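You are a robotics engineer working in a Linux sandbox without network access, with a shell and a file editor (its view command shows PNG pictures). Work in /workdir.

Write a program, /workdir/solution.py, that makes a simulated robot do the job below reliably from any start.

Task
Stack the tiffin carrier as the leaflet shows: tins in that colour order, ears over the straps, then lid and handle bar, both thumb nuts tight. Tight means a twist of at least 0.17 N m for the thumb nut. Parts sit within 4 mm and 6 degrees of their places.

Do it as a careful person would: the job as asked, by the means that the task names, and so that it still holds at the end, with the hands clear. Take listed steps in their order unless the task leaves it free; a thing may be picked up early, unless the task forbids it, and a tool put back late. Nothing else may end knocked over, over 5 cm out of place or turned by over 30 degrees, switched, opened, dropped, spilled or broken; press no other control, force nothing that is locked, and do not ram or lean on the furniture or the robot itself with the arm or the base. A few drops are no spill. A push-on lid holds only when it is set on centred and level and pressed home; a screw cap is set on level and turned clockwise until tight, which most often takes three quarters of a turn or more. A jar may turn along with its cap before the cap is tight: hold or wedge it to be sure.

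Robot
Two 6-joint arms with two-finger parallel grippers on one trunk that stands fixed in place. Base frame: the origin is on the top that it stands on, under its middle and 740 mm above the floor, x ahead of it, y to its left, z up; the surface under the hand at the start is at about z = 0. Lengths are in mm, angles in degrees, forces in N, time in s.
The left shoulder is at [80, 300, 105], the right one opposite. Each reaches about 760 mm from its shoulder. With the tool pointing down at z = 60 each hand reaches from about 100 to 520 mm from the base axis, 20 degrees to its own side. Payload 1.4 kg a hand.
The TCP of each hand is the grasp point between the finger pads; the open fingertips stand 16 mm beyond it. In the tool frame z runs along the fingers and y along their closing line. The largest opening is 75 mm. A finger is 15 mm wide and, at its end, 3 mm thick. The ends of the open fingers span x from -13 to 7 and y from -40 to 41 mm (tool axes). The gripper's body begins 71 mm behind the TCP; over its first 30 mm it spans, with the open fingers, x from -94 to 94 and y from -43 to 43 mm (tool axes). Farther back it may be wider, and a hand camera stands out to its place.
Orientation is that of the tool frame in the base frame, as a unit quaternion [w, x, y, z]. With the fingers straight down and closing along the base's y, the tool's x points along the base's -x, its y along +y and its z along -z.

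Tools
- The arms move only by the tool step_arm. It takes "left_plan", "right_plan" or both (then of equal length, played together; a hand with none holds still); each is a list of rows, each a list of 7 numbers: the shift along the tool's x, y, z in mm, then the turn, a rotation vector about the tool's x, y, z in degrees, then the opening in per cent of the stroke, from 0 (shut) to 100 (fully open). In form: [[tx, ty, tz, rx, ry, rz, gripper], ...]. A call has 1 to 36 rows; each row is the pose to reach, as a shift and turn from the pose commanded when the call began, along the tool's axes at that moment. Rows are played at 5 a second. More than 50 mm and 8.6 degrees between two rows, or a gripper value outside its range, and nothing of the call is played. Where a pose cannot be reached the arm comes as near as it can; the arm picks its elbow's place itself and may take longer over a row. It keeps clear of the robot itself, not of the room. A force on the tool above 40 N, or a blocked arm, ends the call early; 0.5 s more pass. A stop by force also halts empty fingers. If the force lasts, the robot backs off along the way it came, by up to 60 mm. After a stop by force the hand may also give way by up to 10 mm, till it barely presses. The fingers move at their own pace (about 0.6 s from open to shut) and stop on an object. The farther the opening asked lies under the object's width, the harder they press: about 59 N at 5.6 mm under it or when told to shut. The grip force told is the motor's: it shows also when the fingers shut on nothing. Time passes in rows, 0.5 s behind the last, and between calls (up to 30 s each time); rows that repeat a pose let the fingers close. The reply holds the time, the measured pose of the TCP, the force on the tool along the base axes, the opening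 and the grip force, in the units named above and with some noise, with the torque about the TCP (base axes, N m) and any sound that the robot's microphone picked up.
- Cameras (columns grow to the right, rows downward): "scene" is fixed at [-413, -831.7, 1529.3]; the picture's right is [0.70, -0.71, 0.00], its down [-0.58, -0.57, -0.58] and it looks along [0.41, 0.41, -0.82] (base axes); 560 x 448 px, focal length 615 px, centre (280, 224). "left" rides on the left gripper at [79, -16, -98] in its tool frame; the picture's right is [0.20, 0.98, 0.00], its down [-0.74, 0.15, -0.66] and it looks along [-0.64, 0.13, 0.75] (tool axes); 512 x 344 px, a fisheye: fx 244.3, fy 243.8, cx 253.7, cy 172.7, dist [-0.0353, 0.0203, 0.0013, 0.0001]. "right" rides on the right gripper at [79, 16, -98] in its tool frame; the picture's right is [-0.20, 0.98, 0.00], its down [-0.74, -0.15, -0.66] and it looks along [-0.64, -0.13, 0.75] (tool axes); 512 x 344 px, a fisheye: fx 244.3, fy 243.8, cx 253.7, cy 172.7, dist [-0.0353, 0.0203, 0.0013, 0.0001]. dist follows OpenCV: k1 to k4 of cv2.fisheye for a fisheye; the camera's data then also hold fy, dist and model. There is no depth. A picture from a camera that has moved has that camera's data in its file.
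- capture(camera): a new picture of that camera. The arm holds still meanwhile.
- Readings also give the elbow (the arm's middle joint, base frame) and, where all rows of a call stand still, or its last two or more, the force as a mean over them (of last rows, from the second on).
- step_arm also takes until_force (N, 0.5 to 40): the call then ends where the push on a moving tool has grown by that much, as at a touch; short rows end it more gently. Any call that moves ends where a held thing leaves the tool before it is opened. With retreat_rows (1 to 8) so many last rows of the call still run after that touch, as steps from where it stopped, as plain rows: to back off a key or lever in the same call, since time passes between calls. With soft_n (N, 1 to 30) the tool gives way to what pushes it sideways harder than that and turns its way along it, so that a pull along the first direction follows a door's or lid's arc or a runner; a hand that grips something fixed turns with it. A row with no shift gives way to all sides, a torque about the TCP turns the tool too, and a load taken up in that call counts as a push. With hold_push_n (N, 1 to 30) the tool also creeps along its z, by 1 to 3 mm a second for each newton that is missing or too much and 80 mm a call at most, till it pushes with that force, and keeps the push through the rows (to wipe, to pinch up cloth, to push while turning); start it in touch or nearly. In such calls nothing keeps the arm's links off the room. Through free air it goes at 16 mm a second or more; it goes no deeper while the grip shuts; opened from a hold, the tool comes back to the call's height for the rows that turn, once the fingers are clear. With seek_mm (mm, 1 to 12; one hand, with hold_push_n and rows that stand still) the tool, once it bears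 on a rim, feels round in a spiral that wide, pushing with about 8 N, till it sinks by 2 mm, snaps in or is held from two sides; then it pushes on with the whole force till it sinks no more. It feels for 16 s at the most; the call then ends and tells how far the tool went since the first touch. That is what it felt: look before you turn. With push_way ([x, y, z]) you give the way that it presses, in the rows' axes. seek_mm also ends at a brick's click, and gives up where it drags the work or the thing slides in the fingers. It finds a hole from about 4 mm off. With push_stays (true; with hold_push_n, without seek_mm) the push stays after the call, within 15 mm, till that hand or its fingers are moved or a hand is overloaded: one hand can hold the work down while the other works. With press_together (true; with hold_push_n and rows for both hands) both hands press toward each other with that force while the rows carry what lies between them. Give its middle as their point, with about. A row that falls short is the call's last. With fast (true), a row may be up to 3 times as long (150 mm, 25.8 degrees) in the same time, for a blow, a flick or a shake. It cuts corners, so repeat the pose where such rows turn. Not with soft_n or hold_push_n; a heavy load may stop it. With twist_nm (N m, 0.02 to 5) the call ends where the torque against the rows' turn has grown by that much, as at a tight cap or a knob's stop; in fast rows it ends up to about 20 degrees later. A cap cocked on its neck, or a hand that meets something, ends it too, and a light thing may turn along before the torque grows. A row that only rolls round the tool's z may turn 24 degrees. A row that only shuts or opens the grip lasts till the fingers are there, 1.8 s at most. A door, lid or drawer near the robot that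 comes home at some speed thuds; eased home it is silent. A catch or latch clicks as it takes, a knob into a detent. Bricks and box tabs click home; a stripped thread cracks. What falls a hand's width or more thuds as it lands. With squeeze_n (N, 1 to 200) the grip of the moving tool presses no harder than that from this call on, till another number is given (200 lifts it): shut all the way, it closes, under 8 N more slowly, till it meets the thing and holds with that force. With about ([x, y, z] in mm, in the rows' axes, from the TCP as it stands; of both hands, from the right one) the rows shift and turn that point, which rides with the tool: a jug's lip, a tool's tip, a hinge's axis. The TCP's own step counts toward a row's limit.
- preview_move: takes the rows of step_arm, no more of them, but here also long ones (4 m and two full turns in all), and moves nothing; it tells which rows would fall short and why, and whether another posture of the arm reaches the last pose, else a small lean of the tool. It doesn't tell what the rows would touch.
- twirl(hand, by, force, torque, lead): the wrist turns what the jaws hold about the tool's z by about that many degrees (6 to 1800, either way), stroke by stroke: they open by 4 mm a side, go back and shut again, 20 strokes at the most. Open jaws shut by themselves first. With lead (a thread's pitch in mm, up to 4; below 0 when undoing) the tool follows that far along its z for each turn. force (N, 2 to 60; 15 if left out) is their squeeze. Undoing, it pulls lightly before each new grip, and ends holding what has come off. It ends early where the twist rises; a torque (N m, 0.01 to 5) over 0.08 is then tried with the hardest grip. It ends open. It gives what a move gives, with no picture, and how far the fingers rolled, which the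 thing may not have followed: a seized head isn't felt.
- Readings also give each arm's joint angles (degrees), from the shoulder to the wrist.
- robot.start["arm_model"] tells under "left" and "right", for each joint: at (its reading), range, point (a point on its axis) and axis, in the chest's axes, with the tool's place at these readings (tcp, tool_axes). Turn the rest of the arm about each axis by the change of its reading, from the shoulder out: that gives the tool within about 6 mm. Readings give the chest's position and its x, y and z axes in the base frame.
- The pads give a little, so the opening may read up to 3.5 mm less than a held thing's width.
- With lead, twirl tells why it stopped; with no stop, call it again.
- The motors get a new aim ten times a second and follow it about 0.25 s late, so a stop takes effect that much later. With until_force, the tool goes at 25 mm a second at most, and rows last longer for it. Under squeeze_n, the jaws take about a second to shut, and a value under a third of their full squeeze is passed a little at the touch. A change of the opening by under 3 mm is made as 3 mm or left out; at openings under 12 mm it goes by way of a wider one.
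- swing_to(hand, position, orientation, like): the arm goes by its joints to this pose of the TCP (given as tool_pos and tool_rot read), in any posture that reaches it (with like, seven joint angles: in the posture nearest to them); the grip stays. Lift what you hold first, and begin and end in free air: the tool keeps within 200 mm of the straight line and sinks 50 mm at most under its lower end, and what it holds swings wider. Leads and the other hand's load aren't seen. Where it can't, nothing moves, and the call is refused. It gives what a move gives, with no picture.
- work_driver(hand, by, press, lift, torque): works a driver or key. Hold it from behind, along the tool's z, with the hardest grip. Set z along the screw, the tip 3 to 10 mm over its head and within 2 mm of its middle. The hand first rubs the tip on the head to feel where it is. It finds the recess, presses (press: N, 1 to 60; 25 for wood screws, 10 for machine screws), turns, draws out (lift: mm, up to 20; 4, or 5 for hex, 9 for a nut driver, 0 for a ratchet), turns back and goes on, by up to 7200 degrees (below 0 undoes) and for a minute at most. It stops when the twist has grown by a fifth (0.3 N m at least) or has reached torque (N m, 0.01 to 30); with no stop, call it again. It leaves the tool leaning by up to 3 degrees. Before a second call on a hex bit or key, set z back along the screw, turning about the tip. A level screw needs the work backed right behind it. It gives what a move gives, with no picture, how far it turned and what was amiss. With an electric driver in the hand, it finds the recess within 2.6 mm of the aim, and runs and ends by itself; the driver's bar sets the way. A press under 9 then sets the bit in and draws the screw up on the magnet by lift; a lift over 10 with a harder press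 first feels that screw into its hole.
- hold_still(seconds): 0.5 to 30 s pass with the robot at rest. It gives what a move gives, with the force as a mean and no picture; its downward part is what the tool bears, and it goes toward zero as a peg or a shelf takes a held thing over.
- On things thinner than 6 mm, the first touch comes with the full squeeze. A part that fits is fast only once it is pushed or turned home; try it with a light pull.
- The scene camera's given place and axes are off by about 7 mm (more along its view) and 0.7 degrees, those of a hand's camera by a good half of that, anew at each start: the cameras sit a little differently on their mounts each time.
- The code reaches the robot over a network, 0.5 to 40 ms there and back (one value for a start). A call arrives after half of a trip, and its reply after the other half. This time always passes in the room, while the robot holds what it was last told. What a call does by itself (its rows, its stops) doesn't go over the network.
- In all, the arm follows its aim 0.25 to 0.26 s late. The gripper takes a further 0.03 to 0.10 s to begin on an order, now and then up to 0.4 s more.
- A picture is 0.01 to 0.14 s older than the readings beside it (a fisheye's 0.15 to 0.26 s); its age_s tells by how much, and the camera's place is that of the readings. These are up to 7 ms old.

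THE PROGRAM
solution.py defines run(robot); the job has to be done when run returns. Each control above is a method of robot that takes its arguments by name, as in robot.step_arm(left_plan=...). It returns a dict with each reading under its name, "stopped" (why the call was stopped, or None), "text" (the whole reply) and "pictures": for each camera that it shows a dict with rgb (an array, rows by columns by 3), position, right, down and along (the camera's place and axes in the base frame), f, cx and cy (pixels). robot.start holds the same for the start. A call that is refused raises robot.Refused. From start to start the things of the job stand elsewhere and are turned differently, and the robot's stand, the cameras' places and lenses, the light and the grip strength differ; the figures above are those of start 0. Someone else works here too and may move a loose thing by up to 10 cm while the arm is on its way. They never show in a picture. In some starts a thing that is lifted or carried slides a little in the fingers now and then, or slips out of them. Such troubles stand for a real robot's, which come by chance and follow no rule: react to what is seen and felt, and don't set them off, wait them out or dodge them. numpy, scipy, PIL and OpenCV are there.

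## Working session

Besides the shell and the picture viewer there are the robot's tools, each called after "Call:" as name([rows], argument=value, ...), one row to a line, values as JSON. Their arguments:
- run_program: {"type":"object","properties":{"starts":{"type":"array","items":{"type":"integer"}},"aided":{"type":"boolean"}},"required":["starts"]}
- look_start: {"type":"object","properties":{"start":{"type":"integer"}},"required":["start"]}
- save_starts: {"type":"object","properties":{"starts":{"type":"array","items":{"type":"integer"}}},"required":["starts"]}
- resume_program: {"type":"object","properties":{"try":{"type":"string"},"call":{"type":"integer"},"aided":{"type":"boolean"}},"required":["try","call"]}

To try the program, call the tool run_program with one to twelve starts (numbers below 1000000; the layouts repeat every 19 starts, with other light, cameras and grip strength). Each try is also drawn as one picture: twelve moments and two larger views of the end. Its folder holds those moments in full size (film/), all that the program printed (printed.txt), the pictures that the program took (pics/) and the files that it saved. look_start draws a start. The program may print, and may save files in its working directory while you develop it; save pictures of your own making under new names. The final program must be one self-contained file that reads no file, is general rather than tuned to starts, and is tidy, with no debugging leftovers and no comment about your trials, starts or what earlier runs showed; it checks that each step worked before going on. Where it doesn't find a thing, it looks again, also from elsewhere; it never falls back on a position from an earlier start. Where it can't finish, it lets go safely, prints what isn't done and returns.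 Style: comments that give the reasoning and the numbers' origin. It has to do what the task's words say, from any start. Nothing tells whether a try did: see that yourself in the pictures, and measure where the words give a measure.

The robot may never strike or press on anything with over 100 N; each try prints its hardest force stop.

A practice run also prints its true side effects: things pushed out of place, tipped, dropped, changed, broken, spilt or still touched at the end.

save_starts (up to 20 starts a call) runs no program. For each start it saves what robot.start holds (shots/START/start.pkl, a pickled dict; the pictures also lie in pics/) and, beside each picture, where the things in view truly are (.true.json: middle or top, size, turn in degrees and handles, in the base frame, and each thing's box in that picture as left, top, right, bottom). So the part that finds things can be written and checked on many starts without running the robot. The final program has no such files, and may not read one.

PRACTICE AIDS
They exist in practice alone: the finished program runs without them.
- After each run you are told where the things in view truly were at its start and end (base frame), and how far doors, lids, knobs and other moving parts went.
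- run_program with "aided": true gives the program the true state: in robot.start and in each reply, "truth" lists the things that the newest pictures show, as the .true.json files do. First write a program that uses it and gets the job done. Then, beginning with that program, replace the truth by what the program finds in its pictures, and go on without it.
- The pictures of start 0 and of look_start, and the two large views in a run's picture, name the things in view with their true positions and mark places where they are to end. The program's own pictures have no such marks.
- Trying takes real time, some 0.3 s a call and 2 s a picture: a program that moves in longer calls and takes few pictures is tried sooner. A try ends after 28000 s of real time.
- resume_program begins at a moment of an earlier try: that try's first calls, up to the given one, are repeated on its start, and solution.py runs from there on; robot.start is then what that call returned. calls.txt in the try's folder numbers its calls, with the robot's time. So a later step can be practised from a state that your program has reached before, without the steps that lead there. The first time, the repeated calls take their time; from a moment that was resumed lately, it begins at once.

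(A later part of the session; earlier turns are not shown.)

```bash
cd /workdir; cat src/h_hand.py src/i_nut.py
```

```text
# ---------------------------------------------------------------- taking and setting down

LIFT = 45.0  # a part is approached from, and lifted to, this height above its place
FINGERTIP = np.array([1.0, 0.0, 12.0])  # where small things are held, in the tool frame


def holds(shape, count, any_lean=False):
    """Random ways to hold a part, as tool poses in its frame, and how awkward each is.

    The fingers close level, and may lean about their closing line. At 22 degrees their tapered ends point straight
    down; beyond -25 the gripper and beyond 45 the camera comes down to the table.
    """
    yaw, side = CHANCE.uniform(-180, 180, count), np.zeros(count)
    lean = CHANCE.uniform(*((-60, 80) if any_lean else (-20, 45)), count)
    half_turn = CHANCE.choice([0, 180], count)
    if shape is TIN:
        # By its wall, 40 degrees or more from the ears: it is wider than the hand opens.
        around = CHANCE.uniform(40, 140, count) * CHANCE.choice(BOTH, count)
        yaw, on_pad, on_part = around + 90 + half_turn, [-2, 0, -1], spin(2, around) @ [TIN.RIM, 0, TIN.RIM_Z]
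    elif shape is BAR:
        yaw, side, on_pad, on_part = half_turn, CHANCE.uniform(-30, 30, count), [0, 0, 5], BAR.GRIP_Z * UP
    else:
        on_pad, on_part = FINGERTIP, NUT.MIDDLE if shape is NUT else (LID.KNOB_TOP - 4.5) * UP
    axes = tool_axes(yaw, lean, side)
    return pose(axes, on_part - axes @ on_pad), ((lean - 22) / 12) ** 2 + (side / 10) ** 2


class Handling(Planner):
    """Finding, taking and setting down loose parts."""

    def __init__(self, world):
        super().__init__(world)
        self.level_spots = []

    def alone(self, arm):
        self.park(self.other(arm))
        return arm

    def nearer(self, point):
        """The nearer arm, unless only the other one's hand is empty."""
        return min(self.world.arms, key=lambda arm: (bool(arm.held), apart(arm.chain.base, point)))

    def find(self, part):
        """Look over the table, outward from where it last was, until the part is known."""
        spots = np.mgrid[140:560:40, -520:460:40, 10:11].reshape(3, -1).T.astype(float)
        worth, eyes = np.exp(-apart(spots, part.last_seen) / 150), []
        for _ in range(16):
            if part.T is not None:
                return
            middle = spots[np.argmax((apart(spots[:, None], spots) < 90) @ worth)]
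            self.view(self.alone(self.nearer(middle)), middle, 240, 340, eyes[-2:], steepness=45)
            view = self.world.view
            eyes.append(view.T[:3, 3])
            shown = view.shows(view.project(spots)) & (np.linalg.norm(spots - eyes[-1], axis=1) < 0.9 * part.shape.sight)
            for solid in self.world.solids():
                shown &= ~solid.hides(eyes[-1], spots, 0)
            worth *= np.where(shown, 0.3, 1) * np.where(apart(spots, middle) < 90, 0.6, 1)
        if part.T is None:
            raise Setback("the %s is nowhere to be seen" % part.name)

    def find_frame(self):
        """See the frame and what is stacked on it, wherever it has been pushed."""
        world, eyes = self.world, []
        for _ in range(8):
            self.find(world.frame)
            arm, top = self.alone(self.nearer(world.frame.middle())), max(part.middle()[2] for part in world.stack())
            seen = self.view(arm, world.frame.middle() + (top + 20) * UP, 230, 320, eyes[-2:], without=world.stack())
            eyes.append(arm.camera.middle())
            if any(part in seen for part in world.stack() if not (part.shape.bold or part.shape.round)):
                return
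            if len(world.stack()) > 1:
                world.search_stack()
        raise Setback("the frame is nowhere to be seen")

    def examine(self, part):
        """Look at a loose part from close by until two looks from different sides agree on how it lies."""
        eyes, agreed = [], 0
        for _ in range(8):
            self.find(part)
            before, arm = part.place(), self.alone(self.nearer(part.middle()))
            seen = self.view(arm, apply(before, part.shape.balls[:, :3]), *part.shape.close, eyes[-2:], without=[part])
            eyes.append(arm.camera.middle())
            same = part in seen and tilt(inv(before) @ part.place()) < 8 and apart(part.middle(), before[:3, 3]) < 4
            agreed = agreed + 1 if same else int(part in seen)
            if agreed >= 2:
                return
        raise Setback("it isn't clear how the %s lies" % part.name)

    def lift_for(self, part):
        """How far a part has to rise straight up to be free; on the frame, past the studs."""
        frame = self.world.frame
        on_frame = frame.T is not None and apart(part.middle(), frame.middle()) < 30
        return max(LIFT, on_frame * (FRAME.STUD_TOP + 5 - part.middle()[2]))

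    def plan_hold(self, arm, part, uses=()):
        """A hold by which this arm can take the part and bring it to each of `uses`, and the turn to give it there."""
        count = 6000
        tools, cost = holds(part.shape, count, any_lean=part.shape is NUT and not uses)
        turns = upright(0 * UP, CHANCE.uniform(0, 360, count) if part.shape.round else CHANCE.choice([0, 180], count))
        taken = part.place() @ tools
        if part.shape is NUT:
            # Both fingers have to come equally near to the table, however it lies.
            cost = cost + (taken[:, 2, 1] / 0.04) ** 2
        stations = [taken, raised(taken, self.lift_for(part))] + [use @ turns @ tools for use in uses]
        index = self.best(arm, stations, cost, part.shape.width + 20, [part])
        return None if index is None else (tools[index], turns[index])

    def take(self, arm, part, uses=()):
        """Pick up a part. Returns the turn about its axis with which it can be brought to `uses`."""
        world, width = self.world, part.shape.width
        for _ in range(4):
            plan, before = self.plan_hold(arm, part, uses), part.place()
            if plan is None:
                raise Setback("the %s hand can't take the %s where it lies" % (arm.hand, part.name))
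            hold, turn = plan
            self.travel(arm, arm.posture(raised(before @ hold, LIFT)), width + 20)
            # Someone may have moved it while the arm was on its way.
            if part not in world.look(arm):
                world.forget(part)
                raise Setback("the %s isn't where it was" % part.name)
            moved = gap(before, part.place())
            if np.linalg.norm(moved[:3]) < 6 and np.linalg.norm(moved[3:]) < 8:
                break
        else:
            raise Setback("the %s doesn't lie still" % part.name)
        goal = part.place() @ hold
        arm.glide(raised(goal, 3))
        arm.settle(goal, 1.2 if part.shape.round else 2.0)
        arm.grip(0, squeeze_n=200)
        say("closed", part.name, arm.width, arm.reply[arm.hand + "_finger_force"], gap(goal, arm.place()))  # dev
        if arm.grips(part.shape):
            world.hand_over(part, arm, spread_of(1.5, 1, 2, 0 if part.shape.round else 3))
            was = part.T  # dev
            arm.glide(raised(goal, self.lift_for(part)))
            if self.sees_load(arm):
                say("in hand", gap(was, part.T), np.sqrt(world.doubt(arm, part).diagonal()), "sag", arm.sag)  # dev
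                return turn
            arm.glide(raised(goal, 1))
        self.let_go(arm, None, width)
        raise Setback("the %s didn't come along" % part.name)

    def sees_load(self, arm):
        """Look at the held part, which may have slid in the fingers."""
        for spread in (spread_of(0.2, 0.2, 0.2, 0.1), spread_of(3, 3, 6, 3)):
            self.world.loosen(arm.held, spread)
            if arm.held in self.world.look(arm):
                return True
        return False

    def let_go(self, arm, parent, width):
        """Open just enough, and rise clear."""
        arm.grip(width + 14)
        if arm.held:
            self.world.hand_over(arm.held, parent, spread_of(1.5, 1.5, 2, 1))
        arm.sag = np.zeros(6)
        arm.rise(35)

    def set_down(self, arm):
        """Stand the held part where a tin stood, as the board is level there; if it can be, in both arms' reach."""
        part, count = arm.held, 1500
        # A nut that was taken lying on its rim can't be brought quite upright; from under 30 degrees it falls on its hub.
        tip = CHANCE.uniform(-28, 28, count) * (part.shape is NUT)
        closing = unit(part.T[1, :3] * [1, 1, 0])
        turned = pose(spin(2, CHANCE.uniform(0, 360, count)) @ rot(np.outer(tip, closing)),
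                      np.outer(NUT.HUB * np.abs(np.sin(np.radians(tip))), UP))
        for spot in sorted(self.level_spots, key=lambda spot: max(apart(spot, each.chain.base) for each in self.world.arms)):
            places = upright(spot) @ turned
            if min(solid.distance(spot + 12 * UP) for solid in self.world.solids([part])) < 30:
                continue
            tools = places @ inv(part.T)
            index = self.best(arm, [raised(tools, 10), raised(tools, LIFT)], np.abs(tip), arm.width + 14, ())
            if index is not None:
                break
        else:
            raise Setback("there is no place to set the %s down" % part.name)
        self.travel(arm, arm.posture(raised(tools[index], LIFT)))
        self.sees_load(arm)
        goal = places[index] @ inv(part.T)
        arm.glide(raised(goal, 6))
        arm.glide(raised(goal, -1.5), 3, free=False)
        self.let_go(arm, None, part.shape.width)
        say("set down", spot, tip[index])  # dev
        self.world.assume(part, upright(spot, heading(places[index][:3, 0])), spread_of(3, 1, 1, 3))
        if part not in self.world.look(arm) or tilt(part.place()) > 5:
            self.examine(part)

    def recover(self):
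        """After a setback: get both hands clear and empty, and learn what became of what they held."""
        world = self.world
        for arm in world.arms:
            part, arm.reserved = arm.held, []
            arm.note(arm.robot.hold_still(seconds=1.0))
            if part and arm.grips(part.shape):
                arm.rise(self.lift_for(part))
            elif part:
                self.let_go(arm, None, part.shape.width)
                world.loosen(part, spread_of(5, 5, 10, 5))
                if part not in world.look(arm):
                    world.forget(part)
            elif self.room(arm, arm.q[None])[0] < 15:
                self.let_go(arm, None, min(arm.width, NUT.width))
        if world.frame.T is None or not world.shows_stack(world.seen):
            self.find_frame()
        for arm in world.arms:
            if arm.held:
                self.set_down(self.alone(arm))


# ---------------------------------------------------------------- turning a thumb nut

TIGHT = 0.17   # N m, as the task asks
NARROW = 14.0  # the least opening that the fingers go to directly


class Turner:
    """One hand at work on a nut that is on its stud.

    At this height the wrist can't point the fingers straight down, so rolling them would wrench the nut. Instead
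    the leaning hand swings round the stud's axis, as a spanner would.
    """
    CLEAR = NUT.width + 12  # the opening between strokes
    LAST_STROKE = 30.0

    def __init__(self, hands, arm, nut):
        self.hands, self.world, self.arm, self.nut = hands, hands.world, hands.alone(arm), nut
        self.lean = None

    def grip_at(self, yaw):
        """Tool poses that hold the nut, a little above its middle so that the fingertips clear the bar."""
        axes = tool_axes(yaw, self.lean)
        return pose(axes, self.nut.middle() + NUT.MIDDLE + UP - axes @ FINGERTIP)

    def strokes(self):
        """The leans and headings of the clockwise strokes that the hand has room for, the longest first."""
        arm, plans = self.arm, []
        yaws = heading(self.nut.middle() - arm.chain.base) + np.arange(67.5, -68, -7.5)
        for self.lean in range(16, 58, 3):
            q = arm.posture(raised(self.grip_at(yaws), 4))
            able = arm.chain.margin(q) > 4
            if able.any():
                able[able] = self.hands.room(arm, q[able], self.CLEAR, [self.nut]) > 4
            for stretch in np.split(np.arange(len(yaws)), np.flatnonzero(np.diff(able)) + 1):
                if able[stretch[0]] and np.ptp(yaws[stretch]) > self.LAST_STROKE:
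                    plans.append((self.lean, yaws[stretch]))
        if not plans:
            raise Setback("the %s hand has no room to turn the thumb nut" % arm.hand)
        return sorted(plans, key=lambda plan: abs(plan[0] - 22) / 6 - len(plan[1]))

    def reach(self, yaw):
        """Bring the open fingers down round the nut."""
        self.hands.travel(self.arm, self.arm.posture(self.arm.above(self.grip_at(yaw), 35)), self.CLEAR)
        self.measure()
        self.arm.glide(self.grip_at(yaw))

    def measure(self):
        """Returns how high the nut stands above its seat, and the carrier's heading: a stroke may swing it."""
        world, swung = self.world, carry(upright(self.nut.T[:3, 3]))[:, 5]
        for shift, turn in ((1, 0.5), (4, 5), (10, 25)):
            world.loosen(world.frame, shift ** 2 * NUDGED + turn ** 2 * np.outer(swung, swung))
            world.loosen(self.nut, shift * spread_of(0.1, 0.5, 0.2, 0))
            if self.nut in world.look(self.arm) and world.shows_stack(world.seen):
                return self.nut.T[2, 3] - NUT_SEAT, heading(world.frame.T[:3, 0])
        world.forget(self.nut)
        raise Setback("the thumb nut isn't to be seen on its stud")

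    def swing(self, end, sink=0.0, **options):
        ahead = wrap(heading(self.arm.place()[:3, 1]) - 90 - end)
        yaws = end + np.linspace(ahead, 0, 2 + int(abs(ahead) / 7.6))[1:]
        self.arm.follow(self.arm.posture(raised(self.grip_at(yaws), -sink)), free=False, **options)

    def run_down(self):
        """Turn the nut until it is home, with a grip so light that it slips rather than drag the carrier round."""
        arm, (self.lean, yaws) = self.arm, self.strokes()[0]
        say("stroke", self.lean, np.ptp(yaws))  # dev
        self.reach(yaws.mean())
        self.swing(yaws[0])
        # The height is seen to 0.1 mm, so it is compared over as many strokes as make a turn.
        states, span = [self.measure()], int(np.ceil(360 / np.ptp(yaws)))
        for _ in range(int(2 * span * THREAD / PITCH)):
            arm.grip(0, squeeze_n=8)
            try:
                # Aiming a little lower bears on the nut lightly, which starts and follows the thread.
                self.swing(yaws[-1], 1.0, twist_nm=TIGHT / 2)
                stiff = False
            except Halted:
                stiff = True
            arm.grip(self.CLEAR)
            self.swing(yaws[0])
            states.append(self.measure())
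            heights, headings = np.transpose(states)
            say("nut height %.2f%s" % (heights[-1], "S" * stiff), self.nut.T[:2, 3], gap(arm.place(), self.grip_at(yaws[0]))[:3]); nut_truth()  # dev
            dragged = abs(wrap(headings[-1] - headings[-2])) > 4
            level = len(heights) > span and heights[-1 - span] - heights[-1] < PITCH / 3
            if heights[-1] < 1.5 and (stiff or dragged or level):
                return arm.rise(35)
            if abs(wrap(headings[-1] - headings[0])) > 20:
                break
        raise Setback("the thumb nut doesn't run down its stud")

    def plan_steadying(self, helper):
        """Where to begin the last strokes, and a pose in which the helper's fingertips bear on the lid meanwhile."""
        arm, count = self.arm, 6000
        yaw, lean, roll, around = CHANCE.uniform([-180, 10, -90, 0], [180, 80, 90, 360], (count, 4)).T
        axes = tool_axes(yaw, lean) @ spin(2, roll)
        corners = apply(pose(axes), [corner for corner in np.vstack(finger_hulls(NARROW)) if corner[2] > 0])
        lowest = corners[np.arange(count), np.argmin(corners[..., 2], axis=1)]
        tools = pose(axes, self.world.lid.middle() + spin(2, around) @ LID.SHOULDER - lowest)
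        for self.lean, yaws in self.strokes()[::2]:
            starts = yaws[yaws > yaws[-1] + self.LAST_STROKE - 1]
            # The hand leans back from where it looks, so the more it faces the helper, the more room that has.
            for first in sorted(starts, key=lambda yaw: flat(yaw) @ (self.nut.middle() - helper.chain.base))[::3]:
                stroke = self.grip_at(first - np.linspace(0, self.LAST_STROKE, 3))
                arm.reserved = list(arm.posture(np.array([arm.above(stroke[0], 35), *stroke])))
                # Steep fingers can press harder.
                index = self.hands.best(helper, [raised(tools, 14), raised(tools, 40)], lean / 8 + (roll / 60) ** 2, NARROW, ())
                arm.reserved = []
                if index is not None:
                    return first, tools[index]
        raise Setback("the %s hand has no room to steady the carrier" % helper.hand)

    def steady(self, helper, tool):
        """Bear on the lid: under its own weight alone, the carrier turns along from about 0.2 N m."""
        frame = self.world.frame
        on_frame = inv(frame.place()) @ tool
        self.hands.travel(self.hands.alone(helper), helper.posture(raised(tool, 40)), NARROW)
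        self.world.loosen(frame, NUDGED)
        if not self.world.shows_stack(self.world.look(helper)):
            raise Setback("the carrier isn't where it was")
        helper.glide(raised(frame.place() @ on_frame, 3))
        helper.settle(raised(frame.place() @ on_frame, 1), 2)
        helper.press(-9 * UP)
        feel(helper, "press"); say(helper.middle() - tool[:3, 3], "lean", 180 - tilt(tool))  # dev

    def twists(self, first):
        """Make a last stroke in steps of 2 degrees, telling after each the twist (N m) about the nut's axis."""
        arm = self.arm
        for yaw in first - np.arange(2, self.LAST_STROKE + 1, 2):
            arm.follow(arm.posture(self.grip_at([yaw])), free=False)
            lever = (arm.middle() - self.nut.middle()) / 1000
            yield (arm.feels("torque") + np.cross(lever, arm.feels("contact_force")))[2]

    def wrench(self, first, friction, enough):
        """One stroke with the hardest grip, which ends when the twist is enough. Returns the most that it came to."""
        felt, top = [0.0] * 4, 0.0
        self.arm.settle(self.grip_at(first), 1.2)
        self.arm.grip(0, squeeze_n=200)
        for twist in self.twists(first):
            # Under load, single readings stray by up to 0.2 N m.
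            felt.append(twist - friction)
            top = max(top, np.median(felt[-5:]))
            if top > enough:
                break
        say("twist", np.array(felt[4:]), "friction %.2f" % friction)  # dev
        self.arm.grip(self.CLEAR)
        return top

    def tighten(self):
        arm, helper = self.arm, self.hands.other(self.arm)
        first, tool = self.plan_steadying(helper)
        self.steady(helper, tool)
        self.reach(first)
        # The motors tell their own friction as twist, too: a stroke with open fingers shows how much.
        friction, twist, stood = np.percentile(list(self.twists(first)), 75), 0.0, heading(self.world.frame.T[:3, 0])
        # That friction may differ by 0.07 N m under load; twice as much is aimed for, if the carrier stands for it.
        sure, ample = TIGHT + 0.07, TIGHT + 0.14
        for _ in range(24):
            self.swing(first)
            turned = abs(wrap(self.measure()[1] - stood))
            nut_truth(); say("turned %.1f" % turned)  # dev
            if twist > (sure if turned > 5 else ample) or turned > 12:
                break
            twist = max(twist, self.wrench(first, friction, ample))
        helper.glide(raised(helper.place(), 30), free=False)
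        arm.rise(35)
        self.hands.park(arm)
        if twist < sure:
            raise Setback("the thumb nut doesn't get tight")
```

```bash
cd /workdir; cat src/j_job.py; cat dev/y2.py dev/harness.py dev/lg.sh dev/rp.py dev/ovs.py dev/ovc.py
```

```text
# ---------------------------------------------------------------- the job

HOVER = 5.0  # a part is aimed from this high above what it goes onto


class Job(Handling):
    """The steps of the leaflet. The right arm assembles; the left one brings what lies too far away."""

    def __init__(self, robot):
        super().__init__(World(robot))
        self.right, self.left = self.world.arms
        self.hues, self.looks_in_vain = [], 0

    def survey(self):
        """Look over the table with both hands' cameras, which also tells how far off the arms' readings are."""
        world = self.world
        for arm in world.arms:
            arm.glide(pose(tool_axes(0, 40), arm.middle() + [-20, 0, 150]), 30)
        for arm, spots in ((self.right, [(340, -150), (330, -330), (230, -330), (330, 20), (340, -150)]),
                           (self.left, [(330, 100), (380, 230), (280, 60)])):
            eyes = []
            for spot in spots:
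                self.view(self.alone(arm), [*spot, 20], 280, 380, eyes[-1:], steepness=45)
                eyes.append(arm.camera.middle())
        for part in world.parts:
            self.find(part)
        world.settling = False
        self.level_spots = [part.middle() for part in world.tins]

    def read_leaflet(self):
        """Put the tins in the order of the coloured bands in the drawing of the finished carrier."""
        leaflet, eyes = self.world.leaflet, []
        for _ in range(4):
            leaflet.tints = {}
            bands = apply(leaflet.place(), np.vstack(LEAFLET.swatches(None)))
            self.view(self.alone(self.right), bands, 200, 340, eyes, steepness=20, without=[leaflet])
            eyes.append(self.right.camera.middle())
            self.hues = [leaflet.hue(band) for band in range(3)]
            if self.sort_tins(0) > 0.8:
                return
            for tin in self.world.tins:
                self.examine(tin)
        raise Setback("the leaflet's colours can't be matched to the tins")

    def sort_tins(self, level):
        """Put the tins from this level up in the leaflet's order. Returns the worst match of hues (1: the same)."""
        orders = list(permutations(self.world.tins[level:]))
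        fits = np.array([[tin.hue() @ hue for tin, hue in zip(order, self.hues[level:])] for order in orders])
        best = np.argmax(fits.sum(1))
        self.world.tins[level:] = orders[best]
        say("order", fits[best])  # dev
        return fits[best].min()

    def bring(self, part, seat, heights):
        """Get the part into the right hand and above the frame. Returns its seat, turned as the hold needs it."""
        frame, right = self.world.frame, self.right
        self.find(frame)
        if part.T is None or part.credit < 1 or part.shape is NUT:
            self.examine(part)
        for _ in range(4):
            uses = [frame.place() @ raised(seat, height) for height in heights]
            if tilt(part.place()) < 10 and self.plan_hold(self.alone(right), part, uses):
                break
            arm = self.alone(self.nearer(part.middle()))
            self.take(arm, part)
            self.set_down(arm)
        seat = seat @ self.take(self.alone(right), part, uses)
        # First clear above the studs, in case the frame has been moved.
        self.looks_in_vain = 0
        for _ in range(3):
            goal = self.tool_at(raised(seat, heights[-1]))
            self.travel(right, right.posture(right.above(goal, 25 * (part.shape is TIN))))
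            self.watch()
            if apart(goal[:3, 3], self.tool_at(seat)[:3, 3]) < 4:
                return seat
        raise Setback("the frame doesn't stand still")

    def tool_at(self, place):
        """The tool's pose that has the held part at this place on the frame."""
        return self.world.frame.place() @ place @ inv(self.right.held.T)

    def on_frame(self, part):
        return inv(self.world.frame.place()) @ part.place()

    def watch(self):
        if not self.sees_load(self.right):
            raise Setback("the %s isn't to be seen in the hand" % self.right.held.name)
        self.looks_in_vain = 0 if self.world.shows_stack(self.world.seen) else self.looks_in_vain + 1
        if self.looks_in_vain >= 3:
            raise Setback("the frame isn't where it was")

    def mate(self, meeting, points, play):
        """Start the held part onto the frame. At `meeting` these points of it just reach what they go over.

        `play` is what they have to spare there, along and across the frame. The arm gives by 1 mm or more for each
        newton, so a miss presses with a few newtons only.
        """
        arm, frame, points, play = self.right, self.world.frame, np.array(points, float), np.array(play)
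        self.watch()
        arm.glide(arm.above(self.tool_at(meeting), HOVER + 1), 4)
        # The pictures may mislead, mostly along the line of sight. Each miss rules out some of these errors.
        sight = unit(apply(inv(frame.place() @ meeting), arm.camera.middle())[:2])
        errors = CHANCE.normal(0, 0.5, (800, 2)) + CHANCE.normal(0, 1.2, (800, 1)) * sight
        chances, shift = np.ones(len(errors)), np.zeros(2)

        def would_fit(off):
            return np.exp(-np.linalg.norm((off + errors) / play, axis=-1) ** 4)

        for _ in range(16):
            goal = frame.place() @ upright([*shift, 0]) @ meeting
            for _ in range(3):
                self.watch()
                if arm.aim(goal, points, 0.6 * play, HOVER) < 2:
                    break
            arm.dip(arm.landing(goal, points)[0] * arm.per_degree() + 5.5)
            say("dipped", shift, (apply(inv(meeting) @ self.on_frame(arm.held), points) - points).ravel(), arm.reply["right_contact_force"])  # dev
            self.world.loosen(frame, NUDGED)
            self.watch()
            off = apply(self.on_frame(arm.held), points) - apply(meeting, points)
            say("  seen", off.ravel())  # dev
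            if off[:, 2].max() < -2.5:
                return
            arm.dip(off[:, 2].min() - HOVER)
            self.world.loosen(frame, NUDGED)
            chances *= 1 - 0.85 * np.prod([would_fit(each) for each in off[:, :2]], axis=0)
            shift = -errors[np.argmax(would_fit(-errors[:, None]) @ chances)]
        raise Setback("the %s doesn't go on" % arm.held.name)

    def lower(self, seat):
        """Slide the held part down onto its seat, press it home lightly, let go and see that it sits."""
        arm, part, frame = self.right, self.right.held, self.world.frame
        top = arm.place()
        if self.on_frame(part)[2, 3] > seat[2, 3] + 15:
            arm.glide(self.tool_at(raised(seat, 8)), free=False)
            self.world.loosen(frame, 4 * NUDGED)
            self.watch()
            say("  near", gap(seat, self.on_frame(part)), arm.reply["right_contact_force"])  # dev
            arm.settle(self.tool_at(raised(seat, 8)), 1.2)
        arm.glide(self.tool_at(raised(seat, -5)), 3, free=False)
        self.world.loosen(frame, NUDGED)
        self.watch()
        say("  down", gap(seat, self.on_frame(part)), arm.reply["right_contact_force"])  # dev
        if self.on_frame(part)[2, 3] < seat[2, 3] - 3:
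            raise Setback("nothing bears the %s" % part.name)
        self.let_go(arm, frame, part.shape.width)
        self.world.loosen(frame, NUDGED)
        self.world.look(arm)
        if top[2, 3] > arm.middle()[2]:
            arm.glide(top, 25)
        if not self.sits(part, seat):
            raise Setback("the %s doesn't sit right" % part.name)

    def sits(self, part, seat):
        """Whether the part is seen down on its seat all round. One that was lost above the frame is tried there."""
        world, frame, eyes, shown = self.world, self.world.frame, [], False
        self.find(frame)
        off = apply(inv(frame.place() @ seat), part.whereabouts())
        if apart(off, 0) > 40 or off[2] < -20:
            return False
        if part.T is None:
            world.assume(part, seat, spread_of(2, 4, 3, 1), frame)
        world.hand_over(part, frame, spread_of(1, 1, 1, 0.5))
        for _ in range(3):
            shown |= part in self.view(self.alone(self.right), apply(part.place(), part.shape.balls[:, :3]),
                                       *part.shape.close, eyes, without=world.stack())
            eyes.append(self.right.camera.middle())
            rise = (apply(part.T, part.shape.balls[:, :3]) - apply(seat, part.shape.balls[:, :3]))[:, 2].max()
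            say("  sits", part.name, shown, gap(seat, part.T), "rise %.1f" % rise)  # dev
            # The task allows 4 mm; a nut may already be down its thread.
            if shown and apart(part.T[:3, 3], seat[:3, 3]) < 3.5 and -THREAD - 3.5 < rise < 3.5:
                return True
        world.hand_over(part, None, 0)
        if not shown:
            world.forget(part)
        return False

    def stack_tin(self, level):
        z = TIN_SEATS[level]
        if self.sits(self.world.tins[level], upright(z * UP)):
            return
        self.find(self.world.tins[level])
        self.sort_tins(level)
        studs, straps = (top - TIN.EAR_FOOT - z for top in (FRAME.STUD_TOP, FRAME.STRAP_TOP))
        seat = self.bring(self.world.tins[level], upright(z * UP), [0, studs / 3, 2 * studs / 3, studs + 18])
        ears = [[s * SPAN, 0, TIN.EAR_FOOT] for s in BOTH]
        # An ear has 1 mm to spare on each side of a strap; along its slot, the stud leaves it 5 mm.
        self.mate(raised(seat, studs), ears, (1, 3))
        self.mate(raised(seat, straps), ears, (3, 1))
        self.lower(seat)

    def put_lid(self):
        lid, seat = self.world.lid, upright(LID_SEAT * UP)
        if not self.sits(lid, seat):
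            self.lower(self.bring(lid, seat, [0, 55]))

    def put_bar(self):
        bar, seat, studs = self.world.bar, upright(BAR_SEAT * UP), FRAME.STUD_TOP - BAR_SEAT
        if not self.sits(bar, seat):
            seat = self.bring(bar, seat, [0, studs + 18])
            # Its holes have 0.5 mm to spare, and the studs' rounded tips add about as much.
            self.mate(raised(seat, studs), [[s * SPAN, 0, 0] for s in BOTH], (0.9, 0.9))
            self.lower(seat)

    def screw_on(self, nut):
        """Set a nut on a free stud, the farther one first, and run it down."""
        world, arm = self.world, self.right
        placed = [other.T[0, 3] for other in world.nuts if other.parent is world.frame and other is not nut]
        studs = [[s * SPAN, 0, NUT_SEAT + THREAD] for s in BOTH if all(s * x < 0 for x in placed)]
        seat = upright(max(studs, key=lambda point: apart(apply(world.frame.place(), point), arm.chain.base)))
        if nut.parent is not world.frame and not any(self.sits(nut, upright(stud)) for stud in studs):
            top = FRAME.STUD_TOP - seat[2, 3]
            seat = self.bring(nut, seat, [0, top + 18])
            self.mate(raised(seat, top), [[0, 0, 0]], (0.7, 0.7))
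            self.lower(seat)
        Turner(self, arm, nut).run_down()

    def tighten(self, nut):
        """The hand on the nut's side of the carrier turns it, which leaves the other one room to steady that."""
        if nut.parent is not self.world.frame:
            self.screw_on(nut)
        middle = self.world.frame.middle()
        leftward = unit(unit(self.left.chain.base - middle) - unit(self.right.chain.base - middle))
        # Where it is about even, chance decides, so that a new try may have the hands the other way round.
        on_left = (nut.middle() - middle) @ leftward / SPAN > CHANCE.uniform(0.2, 0.6)
        Turner(self, self.left if on_left else self.right, nut).tighten()

    def steps(self):
        ordinals, nuts = ("first", "second", "third"), self.world.nuts
        return ([("find the parts", self.survey), ("read the leaflet", self.read_leaflet)]
                + [("stack the %s tin" % ordinals[level], partial(self.stack_tin, level)) for level in range(3)]
                + [("put on the lid", self.put_lid), ("put on the handle bar", self.put_bar)]
                + [("screw on the %s nut" % nth, partial(self.screw_on, nut)) for nth, nut in zip(ordinals, nuts)]
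                + [("tighten the %s nut" % nth, partial(self.tighten, nut)) for nth, nut in zip(ordinals, nuts)])

    def persist(self, step):
        """Try a step until it has worked, with both hands made free before each new try. False if it never did."""
        for attempt in range(7):
            try:
                if attempt:
                    self.recover()
                step()
                checkpoint(self)  # dev
                return True
            except (Setback, self.right.robot.Refused, np.linalg.LinAlgError) as setback:
                print("Setback: %s." % setback)
                say("SETBACK", setback, [f.name for f in traceback.extract_tb(setback.__traceback__)][1:])  # dev
        return False

    def stand_back(self):
        self.recover()
        for arm in self.world.arms:
            self.park(arm)


def run(robot):
    job = Job(robot)
    steps = job.steps()
    while steps and job.persist(steps[0][1]):
        steps.pop(0)
    if not job.persist(job.stand_back):
        steps.append(("get the hands clear", job.stand_back))
    if steps:
        print("Not done: %s." % ", ".join(name for name, _ in steps))
    else:
        print("The tiffin carrier is stacked and both thumb nuts are tight.")

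def run(robot):
    robot = Recorder(robot)
    job = restore(open('/workdir/dev/resume.txt').read().strip(), robot) if robot.start['clock'] > 0 else Job(robot)
    job.world.__dict__.setdefault('seen', {}); job.looks_in_vain = 0
    steps = job.steps()[getattr(job, 'done', 0):]
    try:
        while steps and job.persist(steps[0][1]):
            steps.pop(0)
        job.persist(job.stand_back)
        print("left:", [n for n, _ in steps][:1])
    except Exception:
        say(traceback.format_exc()[-900:]); print("CRASH")
    report(job.world)


# ================================================================ development harness (not in the final program)
import pickle, time, os, io, sys, traceback

SHAPES = dict(FRAME=FRAME, TIN=TIN, LID=LID, BAR=BAR, NUT=NUT, LEAFLET=LEAFLET)
TRUE_NAMES = {TIN: 'tiffin tin', FRAME: 'tiffin carrier frame', LID: 'tiffin lid', BAR: 'handle bar', NUT: 'thumb nut', LEAFLET: 'tiffin carrier leaflet'}
np.set_printoptions(precision=2, suppress=True, linewidth=200, floatmode='fixed')
DEV = dict(n=0, clock=0.0, out='.', log=None, truth={}, overlay=True)


def say(*a):
    if DEV['log'] is None:
        DEV['log'] = open(DEV['out'] + '/dev.txt', 'w')
    print('%d %.0fs' % (DEV['n'], DEV['clock']), *a, file=DEV['log'], flush=True)


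class Recorder:
    def __init__(self, robot):
        self.robot, self.start, self.Refused = robot, robot.start, robot.Refused
        self.file = open('calls.pkl', 'wb')
        self.put('start', {}, robot.start)

    def put(self, name, kw, r):
        r = dict(r)
        r['pictures'] = {k: {**p, 'rgb': cv2.imencode('.png', np.asarray(p['rgb']))[1]} for k, p in r.get('pictures', {}).items()}
        pickle.dump((name, kw, r), self.file); self.file.flush()

    def __getattr__(self, name):
        def call(**kw):
            DEV['n'] += 1
            try:
                r = getattr(self.robot, name)(**kw)
            except self.Refused as e:
                self.put(name, kw, {'refused': str(e)}); say('REFUSED', name, e)
                raise
            self.put(name, kw, r); noted(name, r)
            return r
        return call


KNOWN_KEYS = ('tool_pos', 'tool_rot', 'contact_force', 'torque', 'gripper_width', 'finger_force', 'joint angles', 'elbow', 'chest', 'clock', 'text', 'pictures', 'truth', 'taken', 'joints allow', 'arm_model', 'mean force', 'stops so far')


def noted(name, r):
    DEV['clock'] = r.get('clock', DEV['clock'])
    extra = {k: v for k, v in r.items() if v is not None and not any(w in k for w in KNOWN_KEYS)}
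    if extra: say('NOTE', name, extra)
    if name == 'capture': DEV['truth'] = r.get('truth') or []


def overlay(world, view, seen, s=2):
    im = cv2.resize(np.clip(view.rgb[..., ::-1], 0, 255).astype(np.uint8), None, fx=s, fy=s, interpolation=cv2.INTER_CUBIC)
    def put(uv, col):
        for u in np.round((uv + .5) * s - .5).astype(int):
            if 0 <= u[0] < im.shape[1] and 0 <= u[1] < im.shape[0]: cv2.circle(im, tuple(map(int, u)), 1, col, -1)
    for p in world.known():
        if p in seen:
            uv = view.project(apply(p.place(), seen[p].rows[:, :3])); put(uv[seen[p].found], (255, 255, 0)); put(uv[~seen[p].found], (0, 0, 255))
        else:
            put(in_view(view, p.shape, p.place(), world.solids([p]))[1], (255, 0, 255))
    return im[::-1, ::-1].copy()


_look = World.look


def dev_look(self, arm, *a, **k):
    t = time.process_time()
    seen = _look(self, arm, *a, **k)
    say('look', arm.hand[0], '%.1f' % (time.process_time() - t), ' '.join('%s%d:%.2f/%d/%.0f%s' % (p.name.split()[-1][:3], self.parts.index(p), s.share, s.count, s.surprise, 'M' * int(getattr(s, 'moved', 0))) for p, s in seen.items()), '|', ' '.join('%s%d:%.2f/%d/%.0f' % (p.name.split()[-1][:3], self.parts.index(p), s.share, s.count, getattr(s, 'surprise', -1)) for p, s in self.failed))
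    self.failed = []
    if DEV['overlay']:
        os.makedirs(DEV['out'] + '/ov', exist_ok=True)
        cv2.imwrite(DEV['out'] + '/ov/%04d.jpg' % DEV['n'], overlay(self, self.view, seen), [cv2.IMWRITE_JPEG_QUALITY, 88])
    if DEV.get('hook'): DEV['hook'](self, arm, seen)
    return seen


World.look = dev_look


class Saver(pickle.Pickler):
    def persistent_id(self, o):
        if isinstance(o, Shape): return next(k for k, v in SHAPES.items() if v is o)
        if isinstance(o, type) and globals().get(o.__name__) is o and o.__module__ == __name__: return o.__name__
        if type(o).__name__ in ('Recorder', 'Replayer'): return 'ROBOT'


class Loader(pickle.Unpickler):
    def persistent_load(self, k):
        return DEV['robot'] if k == 'ROBOT' else globals()[k]


def checkpoint(job):
    job.done = getattr(job, 'done', 0) + 1
    say('CHECKPOINT', job.done)
    if DEV['out'] == '/tmp': return
    os.makedirs(DEV['out'] + '/ck', exist_ok=True)
    with open(DEV['out'] + '/ck/%d.pkl' % DEV['n'], 'wb') as f: Saver(f).dump((job, CHANCE.bit_generator.state))


def restore(path, robot):
    DEV['robot'] = robot
    job, CHANCE.bit_generator.state = Loader(open(path, 'rb')).load()
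    DEV['n'] = int(os.path.basename(path)[:-4])
    return job


def report(world):
    for a in world.arms: say(a.hand, 'stand', gap(pose(None, a.chain.base), a.parent.T), 'off', a.offset, 'bend', a.bend, 'cam', a.camera.T[:3, 3], '+-', np.sqrt(world.spread.diagonal()[a.camera.at][:3]), 'fr', a.friction)
    for p in world.parts:
        say(p.name, None if p.T is None else (p.middle().round(1).tolist(), round(heading(p.place()[:3, 0]), 1), round(float(tilt(p.place())), 1)))


def nut_truth(label=''):
    say('TRUTH', label, [(t['name'][:5], t['centre'], t['yaw'], t['tilt'], *[(k, v) for k, v in t.items() if k not in ('name', 'centre', 'yaw', 'tilt', 'size', 'foot_top_z')]) for t in DEV['truth'] if t['name'] in ('thumb nut', 'handle bar') and t['centre'][2] > 100])


def feel(arm, label=''):
    r = arm.reply
    say(label, 'F', r[arm.hand + '_contact_force'], 'T', r[arm.hand + '_torque'], 'Tz %.3f' % (read_pose(r, arm.hand)[:3, 2] @ r[arm.hand + '_torque']), 'w', arm.width, r[arm.hand + '_finger_force'], 'q', arm.q.round(0).astype(int), r['stopped'] or '')
#!/bin/sh
# usage: lg.sh run from-pattern ; short log with nut heights on one line
grep -v " look \|TRUTH\| best \|settle\|NOTE.*stop" /workdir/runs/$1/dev.txt | sed -n "/${2:-.}/,/right stand/p" | sed 's/; the commanded pose is now the measured one//; s/stopped in //' | awk '/nut height/{printf "%s ", $5; h=1; next} h{print ""; h=0} {print substr($0,1,170)}'
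# replay helpers: exec after lib.py
exec(open('/workdir/dev/harness.py').read())
def load(run):
    out=[]
    with open(glob.glob(f'/workdir/runs/{run}/calls.pkl')[0],'rb') as f:
        while True:
            try: n,k,r=pickle.load(f)
            except Exception: break
            for p in r.get('pictures',{}).values(): p['rgb']=cv2.imdecode(p['rgb'],1)
            out.append((n,k,r))
    return out
class Replayer:
    class Refused(Exception): pass
    def __init__(s,calls): s.calls,s.start,s.i=calls,calls[0][2],0
    def hold_still(s,**k): return s.calls[s.i-1][2]
    def capture(s,**k): return s.calls[s.i][2]
def truth_of(r,shape):
    out=[]
    for t in r.get('truth') or []:
        if t['name']==TRUE_NAMES[shape]: out.append((upright([*t['centre'][:2],t['foot_top_z'][0]],t['yaw']),t))
    return out
def relook(run,upto=10**9,out=None,overlay=False,each=None):
    calls=load(run); rb=Replayer(calls); W=World(rb)
    DEV.update(out=out or f'/tmp/rp/{run}',log=None,overlay=overlay); os.makedirs(DEV['out'],exist_ok=True)
    for i,(n,k,r) in enumerate(calls[:upto+1]):
        rb.i=DEV['n']=i
        if 'left_tool_pos' in r:
            for a in W.arms: a.note(r)
        if n=='capture':
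            a=next(a for a in W.arms if a.hand==k['camera']); seen=W.look(a)
            if each: each(W,a,seen,i,r)
    return W,calls
import sys,cv2,numpy as np,glob
# usage: ovs.py out cols run:call run:call ...
out,cols=sys.argv[1],int(sys.argv[2]); ims=[]
for a in sys.argv[3:]:
    r,cs=a.split(':')
    for c in cs.split(','):
        im=cv2.imread(glob.glob(f'/workdir/runs/{r}/ov/{int(c):04d}.jpg')[0]); cv2.putText(im,f'{r}:{c}',(5,20),0,.7,(0,255,255),2); ims.append(im)
while len(ims)%cols: ims.append(np.zeros_like(ims[0]))
cv2.imwrite(out,np.vstack([np.hstack(ims[i:i+cols]) for i in range(0,len(ims),cols)]))
import sys,cv2,numpy as np,glob
# usage: ovc.py out cols run:call,call ... ; crops round the fingertips
out,cols=sys.argv[1],int(sys.argv[2]); ims=[]
for a in sys.argv[3:]:
    r,cs=a.split(':')
    for c in cs.split(','):
        im=cv2.imread(glob.glob(f'/workdir/runs/{r}/ov/{int(c):04d}.jpg')[0])[290:490,400:640]; im=cv2.resize(im,None,fx=1.6,fy=1.6); cv2.putText(im,f'{r}:{c}',(5,20),0,.6,(0,255,255),1); ims.append(im)
while len(ims)%cols: ims.append(np.zeros_like(ims[0]))
cv2.imwrite(out,np.vstack([np.hstack(ims[i:i+cols]) for i in range(0,len(ims),cols)]))
```

```bash
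cd /workdir; for s in 2 3 4 6 7 8 10 11 13 16 17 18; do echo "== $s"; grep "SETBACK\|CHECKPOINT" runs/026_start$s/dev.txt | cut -c1-170 | awk '/CHECKPOINT/{printf "[%s@%s] ", $4,$2; next}{print ""; printf "%s", $0}' ; echo; done
```

```text
== 2
[1@89s] [2@98s] 
125 165s SETBACK the frame isn't where it was ['stack_tin', 'mate', 'watch'][3@242s] [4@290s] 
1553 1250s SETBACK the tin doesn't go on ['stack_tin', 'mate'][5@1331s] [6@1377s] [7@1415s] [8@1795s] 
1940 1814s SETBACK the thumb nut isn't where it was ['screw_on', 'bring', 'take'][9@2167s] 
2199 2230s SETBACK the thumb nut isn't to be seen on its stud ['tighten', 'tighten', 'measure']
2311 2344s SETBACK the thumb nut isn't to be seen on its stud ['tighten', 'tighten', 'measure']
2370 2418s SETBACK the thumb nut isn't to be seen on its stud ['tighten', 'tighten', 'measure'][10@2510s] [11@2592s] [12@2598s] 
== 3
[1@110s] [2@119s] [3@282s] 
690 617s SETBACK the tin doesn't go on ['stack_tin', 'mate'][4@782s] [5@839s] [6@882s] [7@928s] 
1075 973s SETBACK the thumb nut isn't to be seen in the hand ['screw_on', 'mate', 'watch']
1250 1264s SETBACK the thumb nut isn't to be seen on its stud ['screw_on', 'run_down', 'measure']
1264 1280s SETBACK the thumb nut isn't to be seen on its stud ['screw_on', 'run_down', 'reach', 'measure']
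1276 1294s SETBACK the thumb nut isn't to be seen on its stud ['screw_on', 'run_down', 'reach', 'measure']
1288 1308s SETBACK the thumb nut isn't to be seen on its stud ['screw_on', 'run_down', 'reach', 'measure']
1300 1320s SETBACK the thumb nut isn't to be seen on its stud ['screw_on', 'run_down', 'reach', 'measure']
1312 1334s SETBACK the thumb nut isn't to be seen on its stud ['screw_on', 'run_down', 'reach', 'measure'][8@1340s] 
== 4
[1@59s] [2@67s] [3@123s] [4@187s] [5@243s] [6@275s] [7@414s] [8@739s] [9@1095s] [10@1170s] [11@1243s] [12@1250s] 
== 6
[1@85s] [2@89s] [3@148s] [4@203s] [5@252s] [6@286s] [7@331s] [8@669s] [9@1022s] 
734 1111s SETBACK the thumb nut isn't to be seen on its stud ['tighten', 'tighten', 'measure'][10@1207s] [11@1273s] [12@1284s] 
== 7
[1@99s] [2@108s] [3@161s] [4@265s] 
281 312s SETBACK the tin isn't to be seen in the hand ['stack_tin', 'mate', 'watch']
757 684s SETBACK the tin doesn't go on ['stack_tin', 'mate']
960 853s SETBACK the tin doesn't go on ['stack_tin', 'mate']
1048 930s SETBACK the tin isn't to be seen in the hand ['stack_tin', 'mate', 'watch']
1076 980s SETBACK the frame is nowhere to be seen ['recover', 'find_frame']
1104 1025s SETBACK the frame is nowhere to be seen ['recover', 'find_frame']
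1132 1072s SETBACK the frame is nowhere to be seen ['recover', 'find_frame']
1160 1113s SETBACK the frame is nowhere to be seen ['stand_back', 'recover', 'find_frame']
1188 1167s SETBACK the frame is nowhere to be seen ['recover', 'find_frame']
1216 1214s SETBACK the frame is nowhere to be seen ['recover', 'find_frame']
1244 1270s SETBACK the frame is nowhere to be seen ['recover', 'find_frame']
1272 1320s SETBACK the frame is nowhere to be seen ['recover', 'find_frame']
1300 1372s SETBACK the frame is nowhere to be seen ['recover', 'find_frame']
1328 1420s SETBACK the frame is nowhere to be seen ['recover', 'find_frame']
== 8
[1@78s] [2@86s] 
60 109s SETBACK the tin isn't to be seen in the hand ['stack_tin', 'mate', 'watch']
100 161s SETBACK the right arm stopped (stopped in row 5 (right hand): the held thing left the tool; the commanded pose is now the measured one) ['stack_tin', 'bring', 't
186 236s SETBACK the tin isn't to be seen in the hand ['stack_tin', 'mate', 'watch']
371 398s SETBACK the frame isn't where it was ['stack_tin', 'mate', 'watch']
397 438s SETBACK the right arm stopped (stopped in row 4 (right hand): the held thing left the tool; the commanded pose is now the measured one) ['stack_tin', 'bring', 't[3@507s] 
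676 678s SETBACK the tin doesn't go on ['stack_tin', 'mate'][4@744s] 
1083 1012s SETBACK the tin doesn't go on ['stack_tin', 'mate'][5@1183s] [6@1217s] 
1331 1233s SETBACK a straight move lies beyond the arm's reach ['put_bar', 'bring', 'take', 'glide', 'line'][7@1309s] [8@1719s] 
1681 1784s SETBACK the thumb nut isn't where it was ['screw_on', 'bring', 'take'][9@2107s] [10@2191s] [11@2270s] [12@2279s] 
== 10
[1@58s] [2@67s] [3@133s] 
624 540s SETBACK the tin doesn't go on ['stack_tin', 'mate'][4@615s] [5@665s] [6@700s] [7@740s] 
1282 1108s SETBACK the thumb nut doesn't go on ['screw_on', 'mate']
1342 1180s SETBACK the thumb nut isn't to be seen in the hand ['screw_on', 'lower', 'watch']
1657 1444s SETBACK the thumb nut doesn't go on ['screw_on', 'mate']
2081 1790s SETBACK the thumb nut doesn't go on ['screw_on', 'mate']
2284 1970s SETBACK the thumb nut isn't to be seen in the hand ['screw_on', 'mate', 'watch']
2342 2040s SETBACK the thumb nut isn't to be seen in the hand ['screw_on', 'mate', 'watch']
2384 2097s SETBACK the thumb nut isn't to be seen in the hand ['screw_on', 'mate', 'watch'][8@2118s] 
== 11
[1@52s] [2@99s] [3@152s] [4@214s] 
172 225s SETBACK the right arm stopped (stopped in row 5 (right hand): the held thing left the tool; the commanded pose is now the measured one) ['stack_tin', 'bring', 't[5@287s] [6@322s] [7@358s] [8@709s] [9@1039s] [10@1107s] [11@1188s] [12@1197s] 
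== 13
[1@142s] [2@186s] 
883 804s SETBACK the tin doesn't go on ['stack_tin', 'mate']
1332 1168s SETBACK the tin doesn't go on ['stack_tin', 'mate'][3@1236s] 
2169 1842s SETBACK the tin doesn't go on ['stack_tin', 'mate'][4@2101s] 
2739 2321s SETBACK the tin doesn't go on ['stack_tin', 'mate']
3063 2587s SETBACK the tin doesn't go on ['stack_tin', 'mate']
3267 2764s SETBACK the tin doesn't go on ['stack_tin', 'mate'][5@3002s] [6@3044s] [7@3094s] 
3667 3128s SETBACK a straight move lies beyond the arm's reach ['screw_on', 'bring', 'take', 'glide', 'line'][8@3536s] [9@3904s] [10@3992s] [11@4081s] [12@4088s] 
== 16
[1@48s] [2@57s] 
134 144s SETBACK the frame isn't where it was ['stack_tin', 'mate', 'watch']
513 445s SETBACK the frame isn't where it was ['stack_tin', 'mate', 'watch']
916 779s SETBACK the frame isn't where it was ['stack_tin', 'mate', 'watch']
959 832s SETBACK the frame isn't where it was ['stack_tin', 'mate', 'watch'][3@1224s] 
1732 1455s SETBACK the tin doesn't go on ['stack_tin', 'mate'][4@1543s] [5@1617s] 
1926 1630s SETBACK the right arm stopped (stopped in row 4 (right hand): the held thing left the tool; the commanded pose is now the measured one) ['put_lid', 'bring', 't[6@1673s] [7@1712s] 
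2073 1781s SETBACK the thumb nut isn't to be seen in the hand ['screw_on', 'lower', 'watch'][8@2122s] [9@2469s] [10@2566s] [11@2648s] [12@2655s] 
== 17
[1@81s] [2@89s] [3@150s] [4@226s] 
195 231s SETBACK the tin isn't where it was ['stack_tin', 'bring', 'take'][5@294s] [6@335s] [7@381s] [8@732s] [9@1088s] [10@1163s] [11@1242s] [12@1249s] 
== 18

39 101s SETBACK the frame is nowhere to be seen ['survey', 'find']
47 118s SETBACK a straight move lies beyond the arm's reach ['survey', 'glide', 'line']
49 121s SETBACK a straight move lies beyond the arm's reach ['survey', 'glide', 'line']
51 124s SETBACK a straight move lies beyond the arm's reach ['survey', 'glide', 'line']
53 127s SETBACK a straight move lies beyond the arm's reach ['survey', 'glide', 'line']
55 130s SETBACK a straight move lies beyond the arm's reach ['survey', 'glide', 'line']
57 133s SETBACK a straight move lies beyond the arm's reach ['survey', 'glide', 'line'][1@140s] 
```

```bash
cd /workdir; grep -n "" runs/026_start7/dev.txt | sed -n '/CHECKPOINT 4/,/SETBACK/p' | cut -d: -f2- | cut -c1-200 | head -70
```

```text
229 265s CHECKPOINT 4
229 265s order [0.99]
229 265s best r 562 room 14.2 margin 12.1 cost 0.0 [ 10.00   8.00 -12.00 -14.00 -10.00 -24.00]
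229 265s best r 535 room 12.1 margin 13.1 cost 0.0 [ 10.00   7.00 -12.00 -15.00 -10.00 -23.00]
232 270s look r 1.1 tin2:0.90/143/3 bar6:0.97/56/1 nut7:0.89/64/0 | nut8:0.72/62/-1 nut7:0.58/73/-1
238 277s settle 5 [ 0.47  1.80 -0.28 -0.06  0.20 -0.05]
239 278s closed tin 3.7 54.1 [-1.01 -1.47  1.17  0.12 -0.45  0.29]
242 280s look r 0.4 tin2:0.85/122/11 bar6:0.96/23/3 | 
242 280s in hand [ 2.89 -3.32  1.58  0.37 -0.65  1.18] [0.71 0.35 0.54 0.24 0.22 0.48] sag [-0.01 -0.05 -0.04 -0.01  0.06 -0.03]
245 285s look r 0.3 tin2:0.86/122/0 tin0:0.94/31/3 lid3:0.96/26/4 fra4:0.80/37/4 lea5:1.00/29/2 | 
247 286s look r 0.4 tin2:0.85/122/3 tin0:0.97/31/1 lid3:1.00/26/2 fra4:0.83/37/3 lea5:1.00/29/1 | 
250 290s look r 0.4 tin0:0.97/30/2 lid3:1.00/23/2 fra4:0.86/30/3 lea5:0.96/26/6 | tin2:0.22/123/-1
252 291s look r 0.5 tin2:0.54/136/2M tin0:0.69/52/1 lid3:1.00/23/1 fra4:0.72/43/1 lea5:0.72/37/3 | 
277 310s aim [37.6, 32.3, 31.1, 30.1, 29.0, 24.8, 27.8, 24.0, 24.3, 26.2, 24.8, 26.4, 26.9, 26.3, 27.3, 26.0, 27.6, 27.8, 27.8, 27.6, 28.9, 27.1, 28.9, 29.2, 29.1] h 4.1
279 311s look r 0.3 tin0:0.89/59/21 fra4:0.72/34/5 lea5:0.86/49/1 | tin2:0.21/139/-1
281 312s look r 0.4 tin0:0.87/59/2 fra4:0.75/34/2 lea5:0.88/49/1 | tin2:0.48/124/-1
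281 312s SETBACK the tin isn't to be seen in the hand ['stack_tin', 'mate', 'watch']
```

```bash
cd /workdir; rm -f /tmp/a.jpg; python3 dev/ovs.py /tmp/a.jpg 2 026_start7:247,250,252,279
```

```text
(no output)
```

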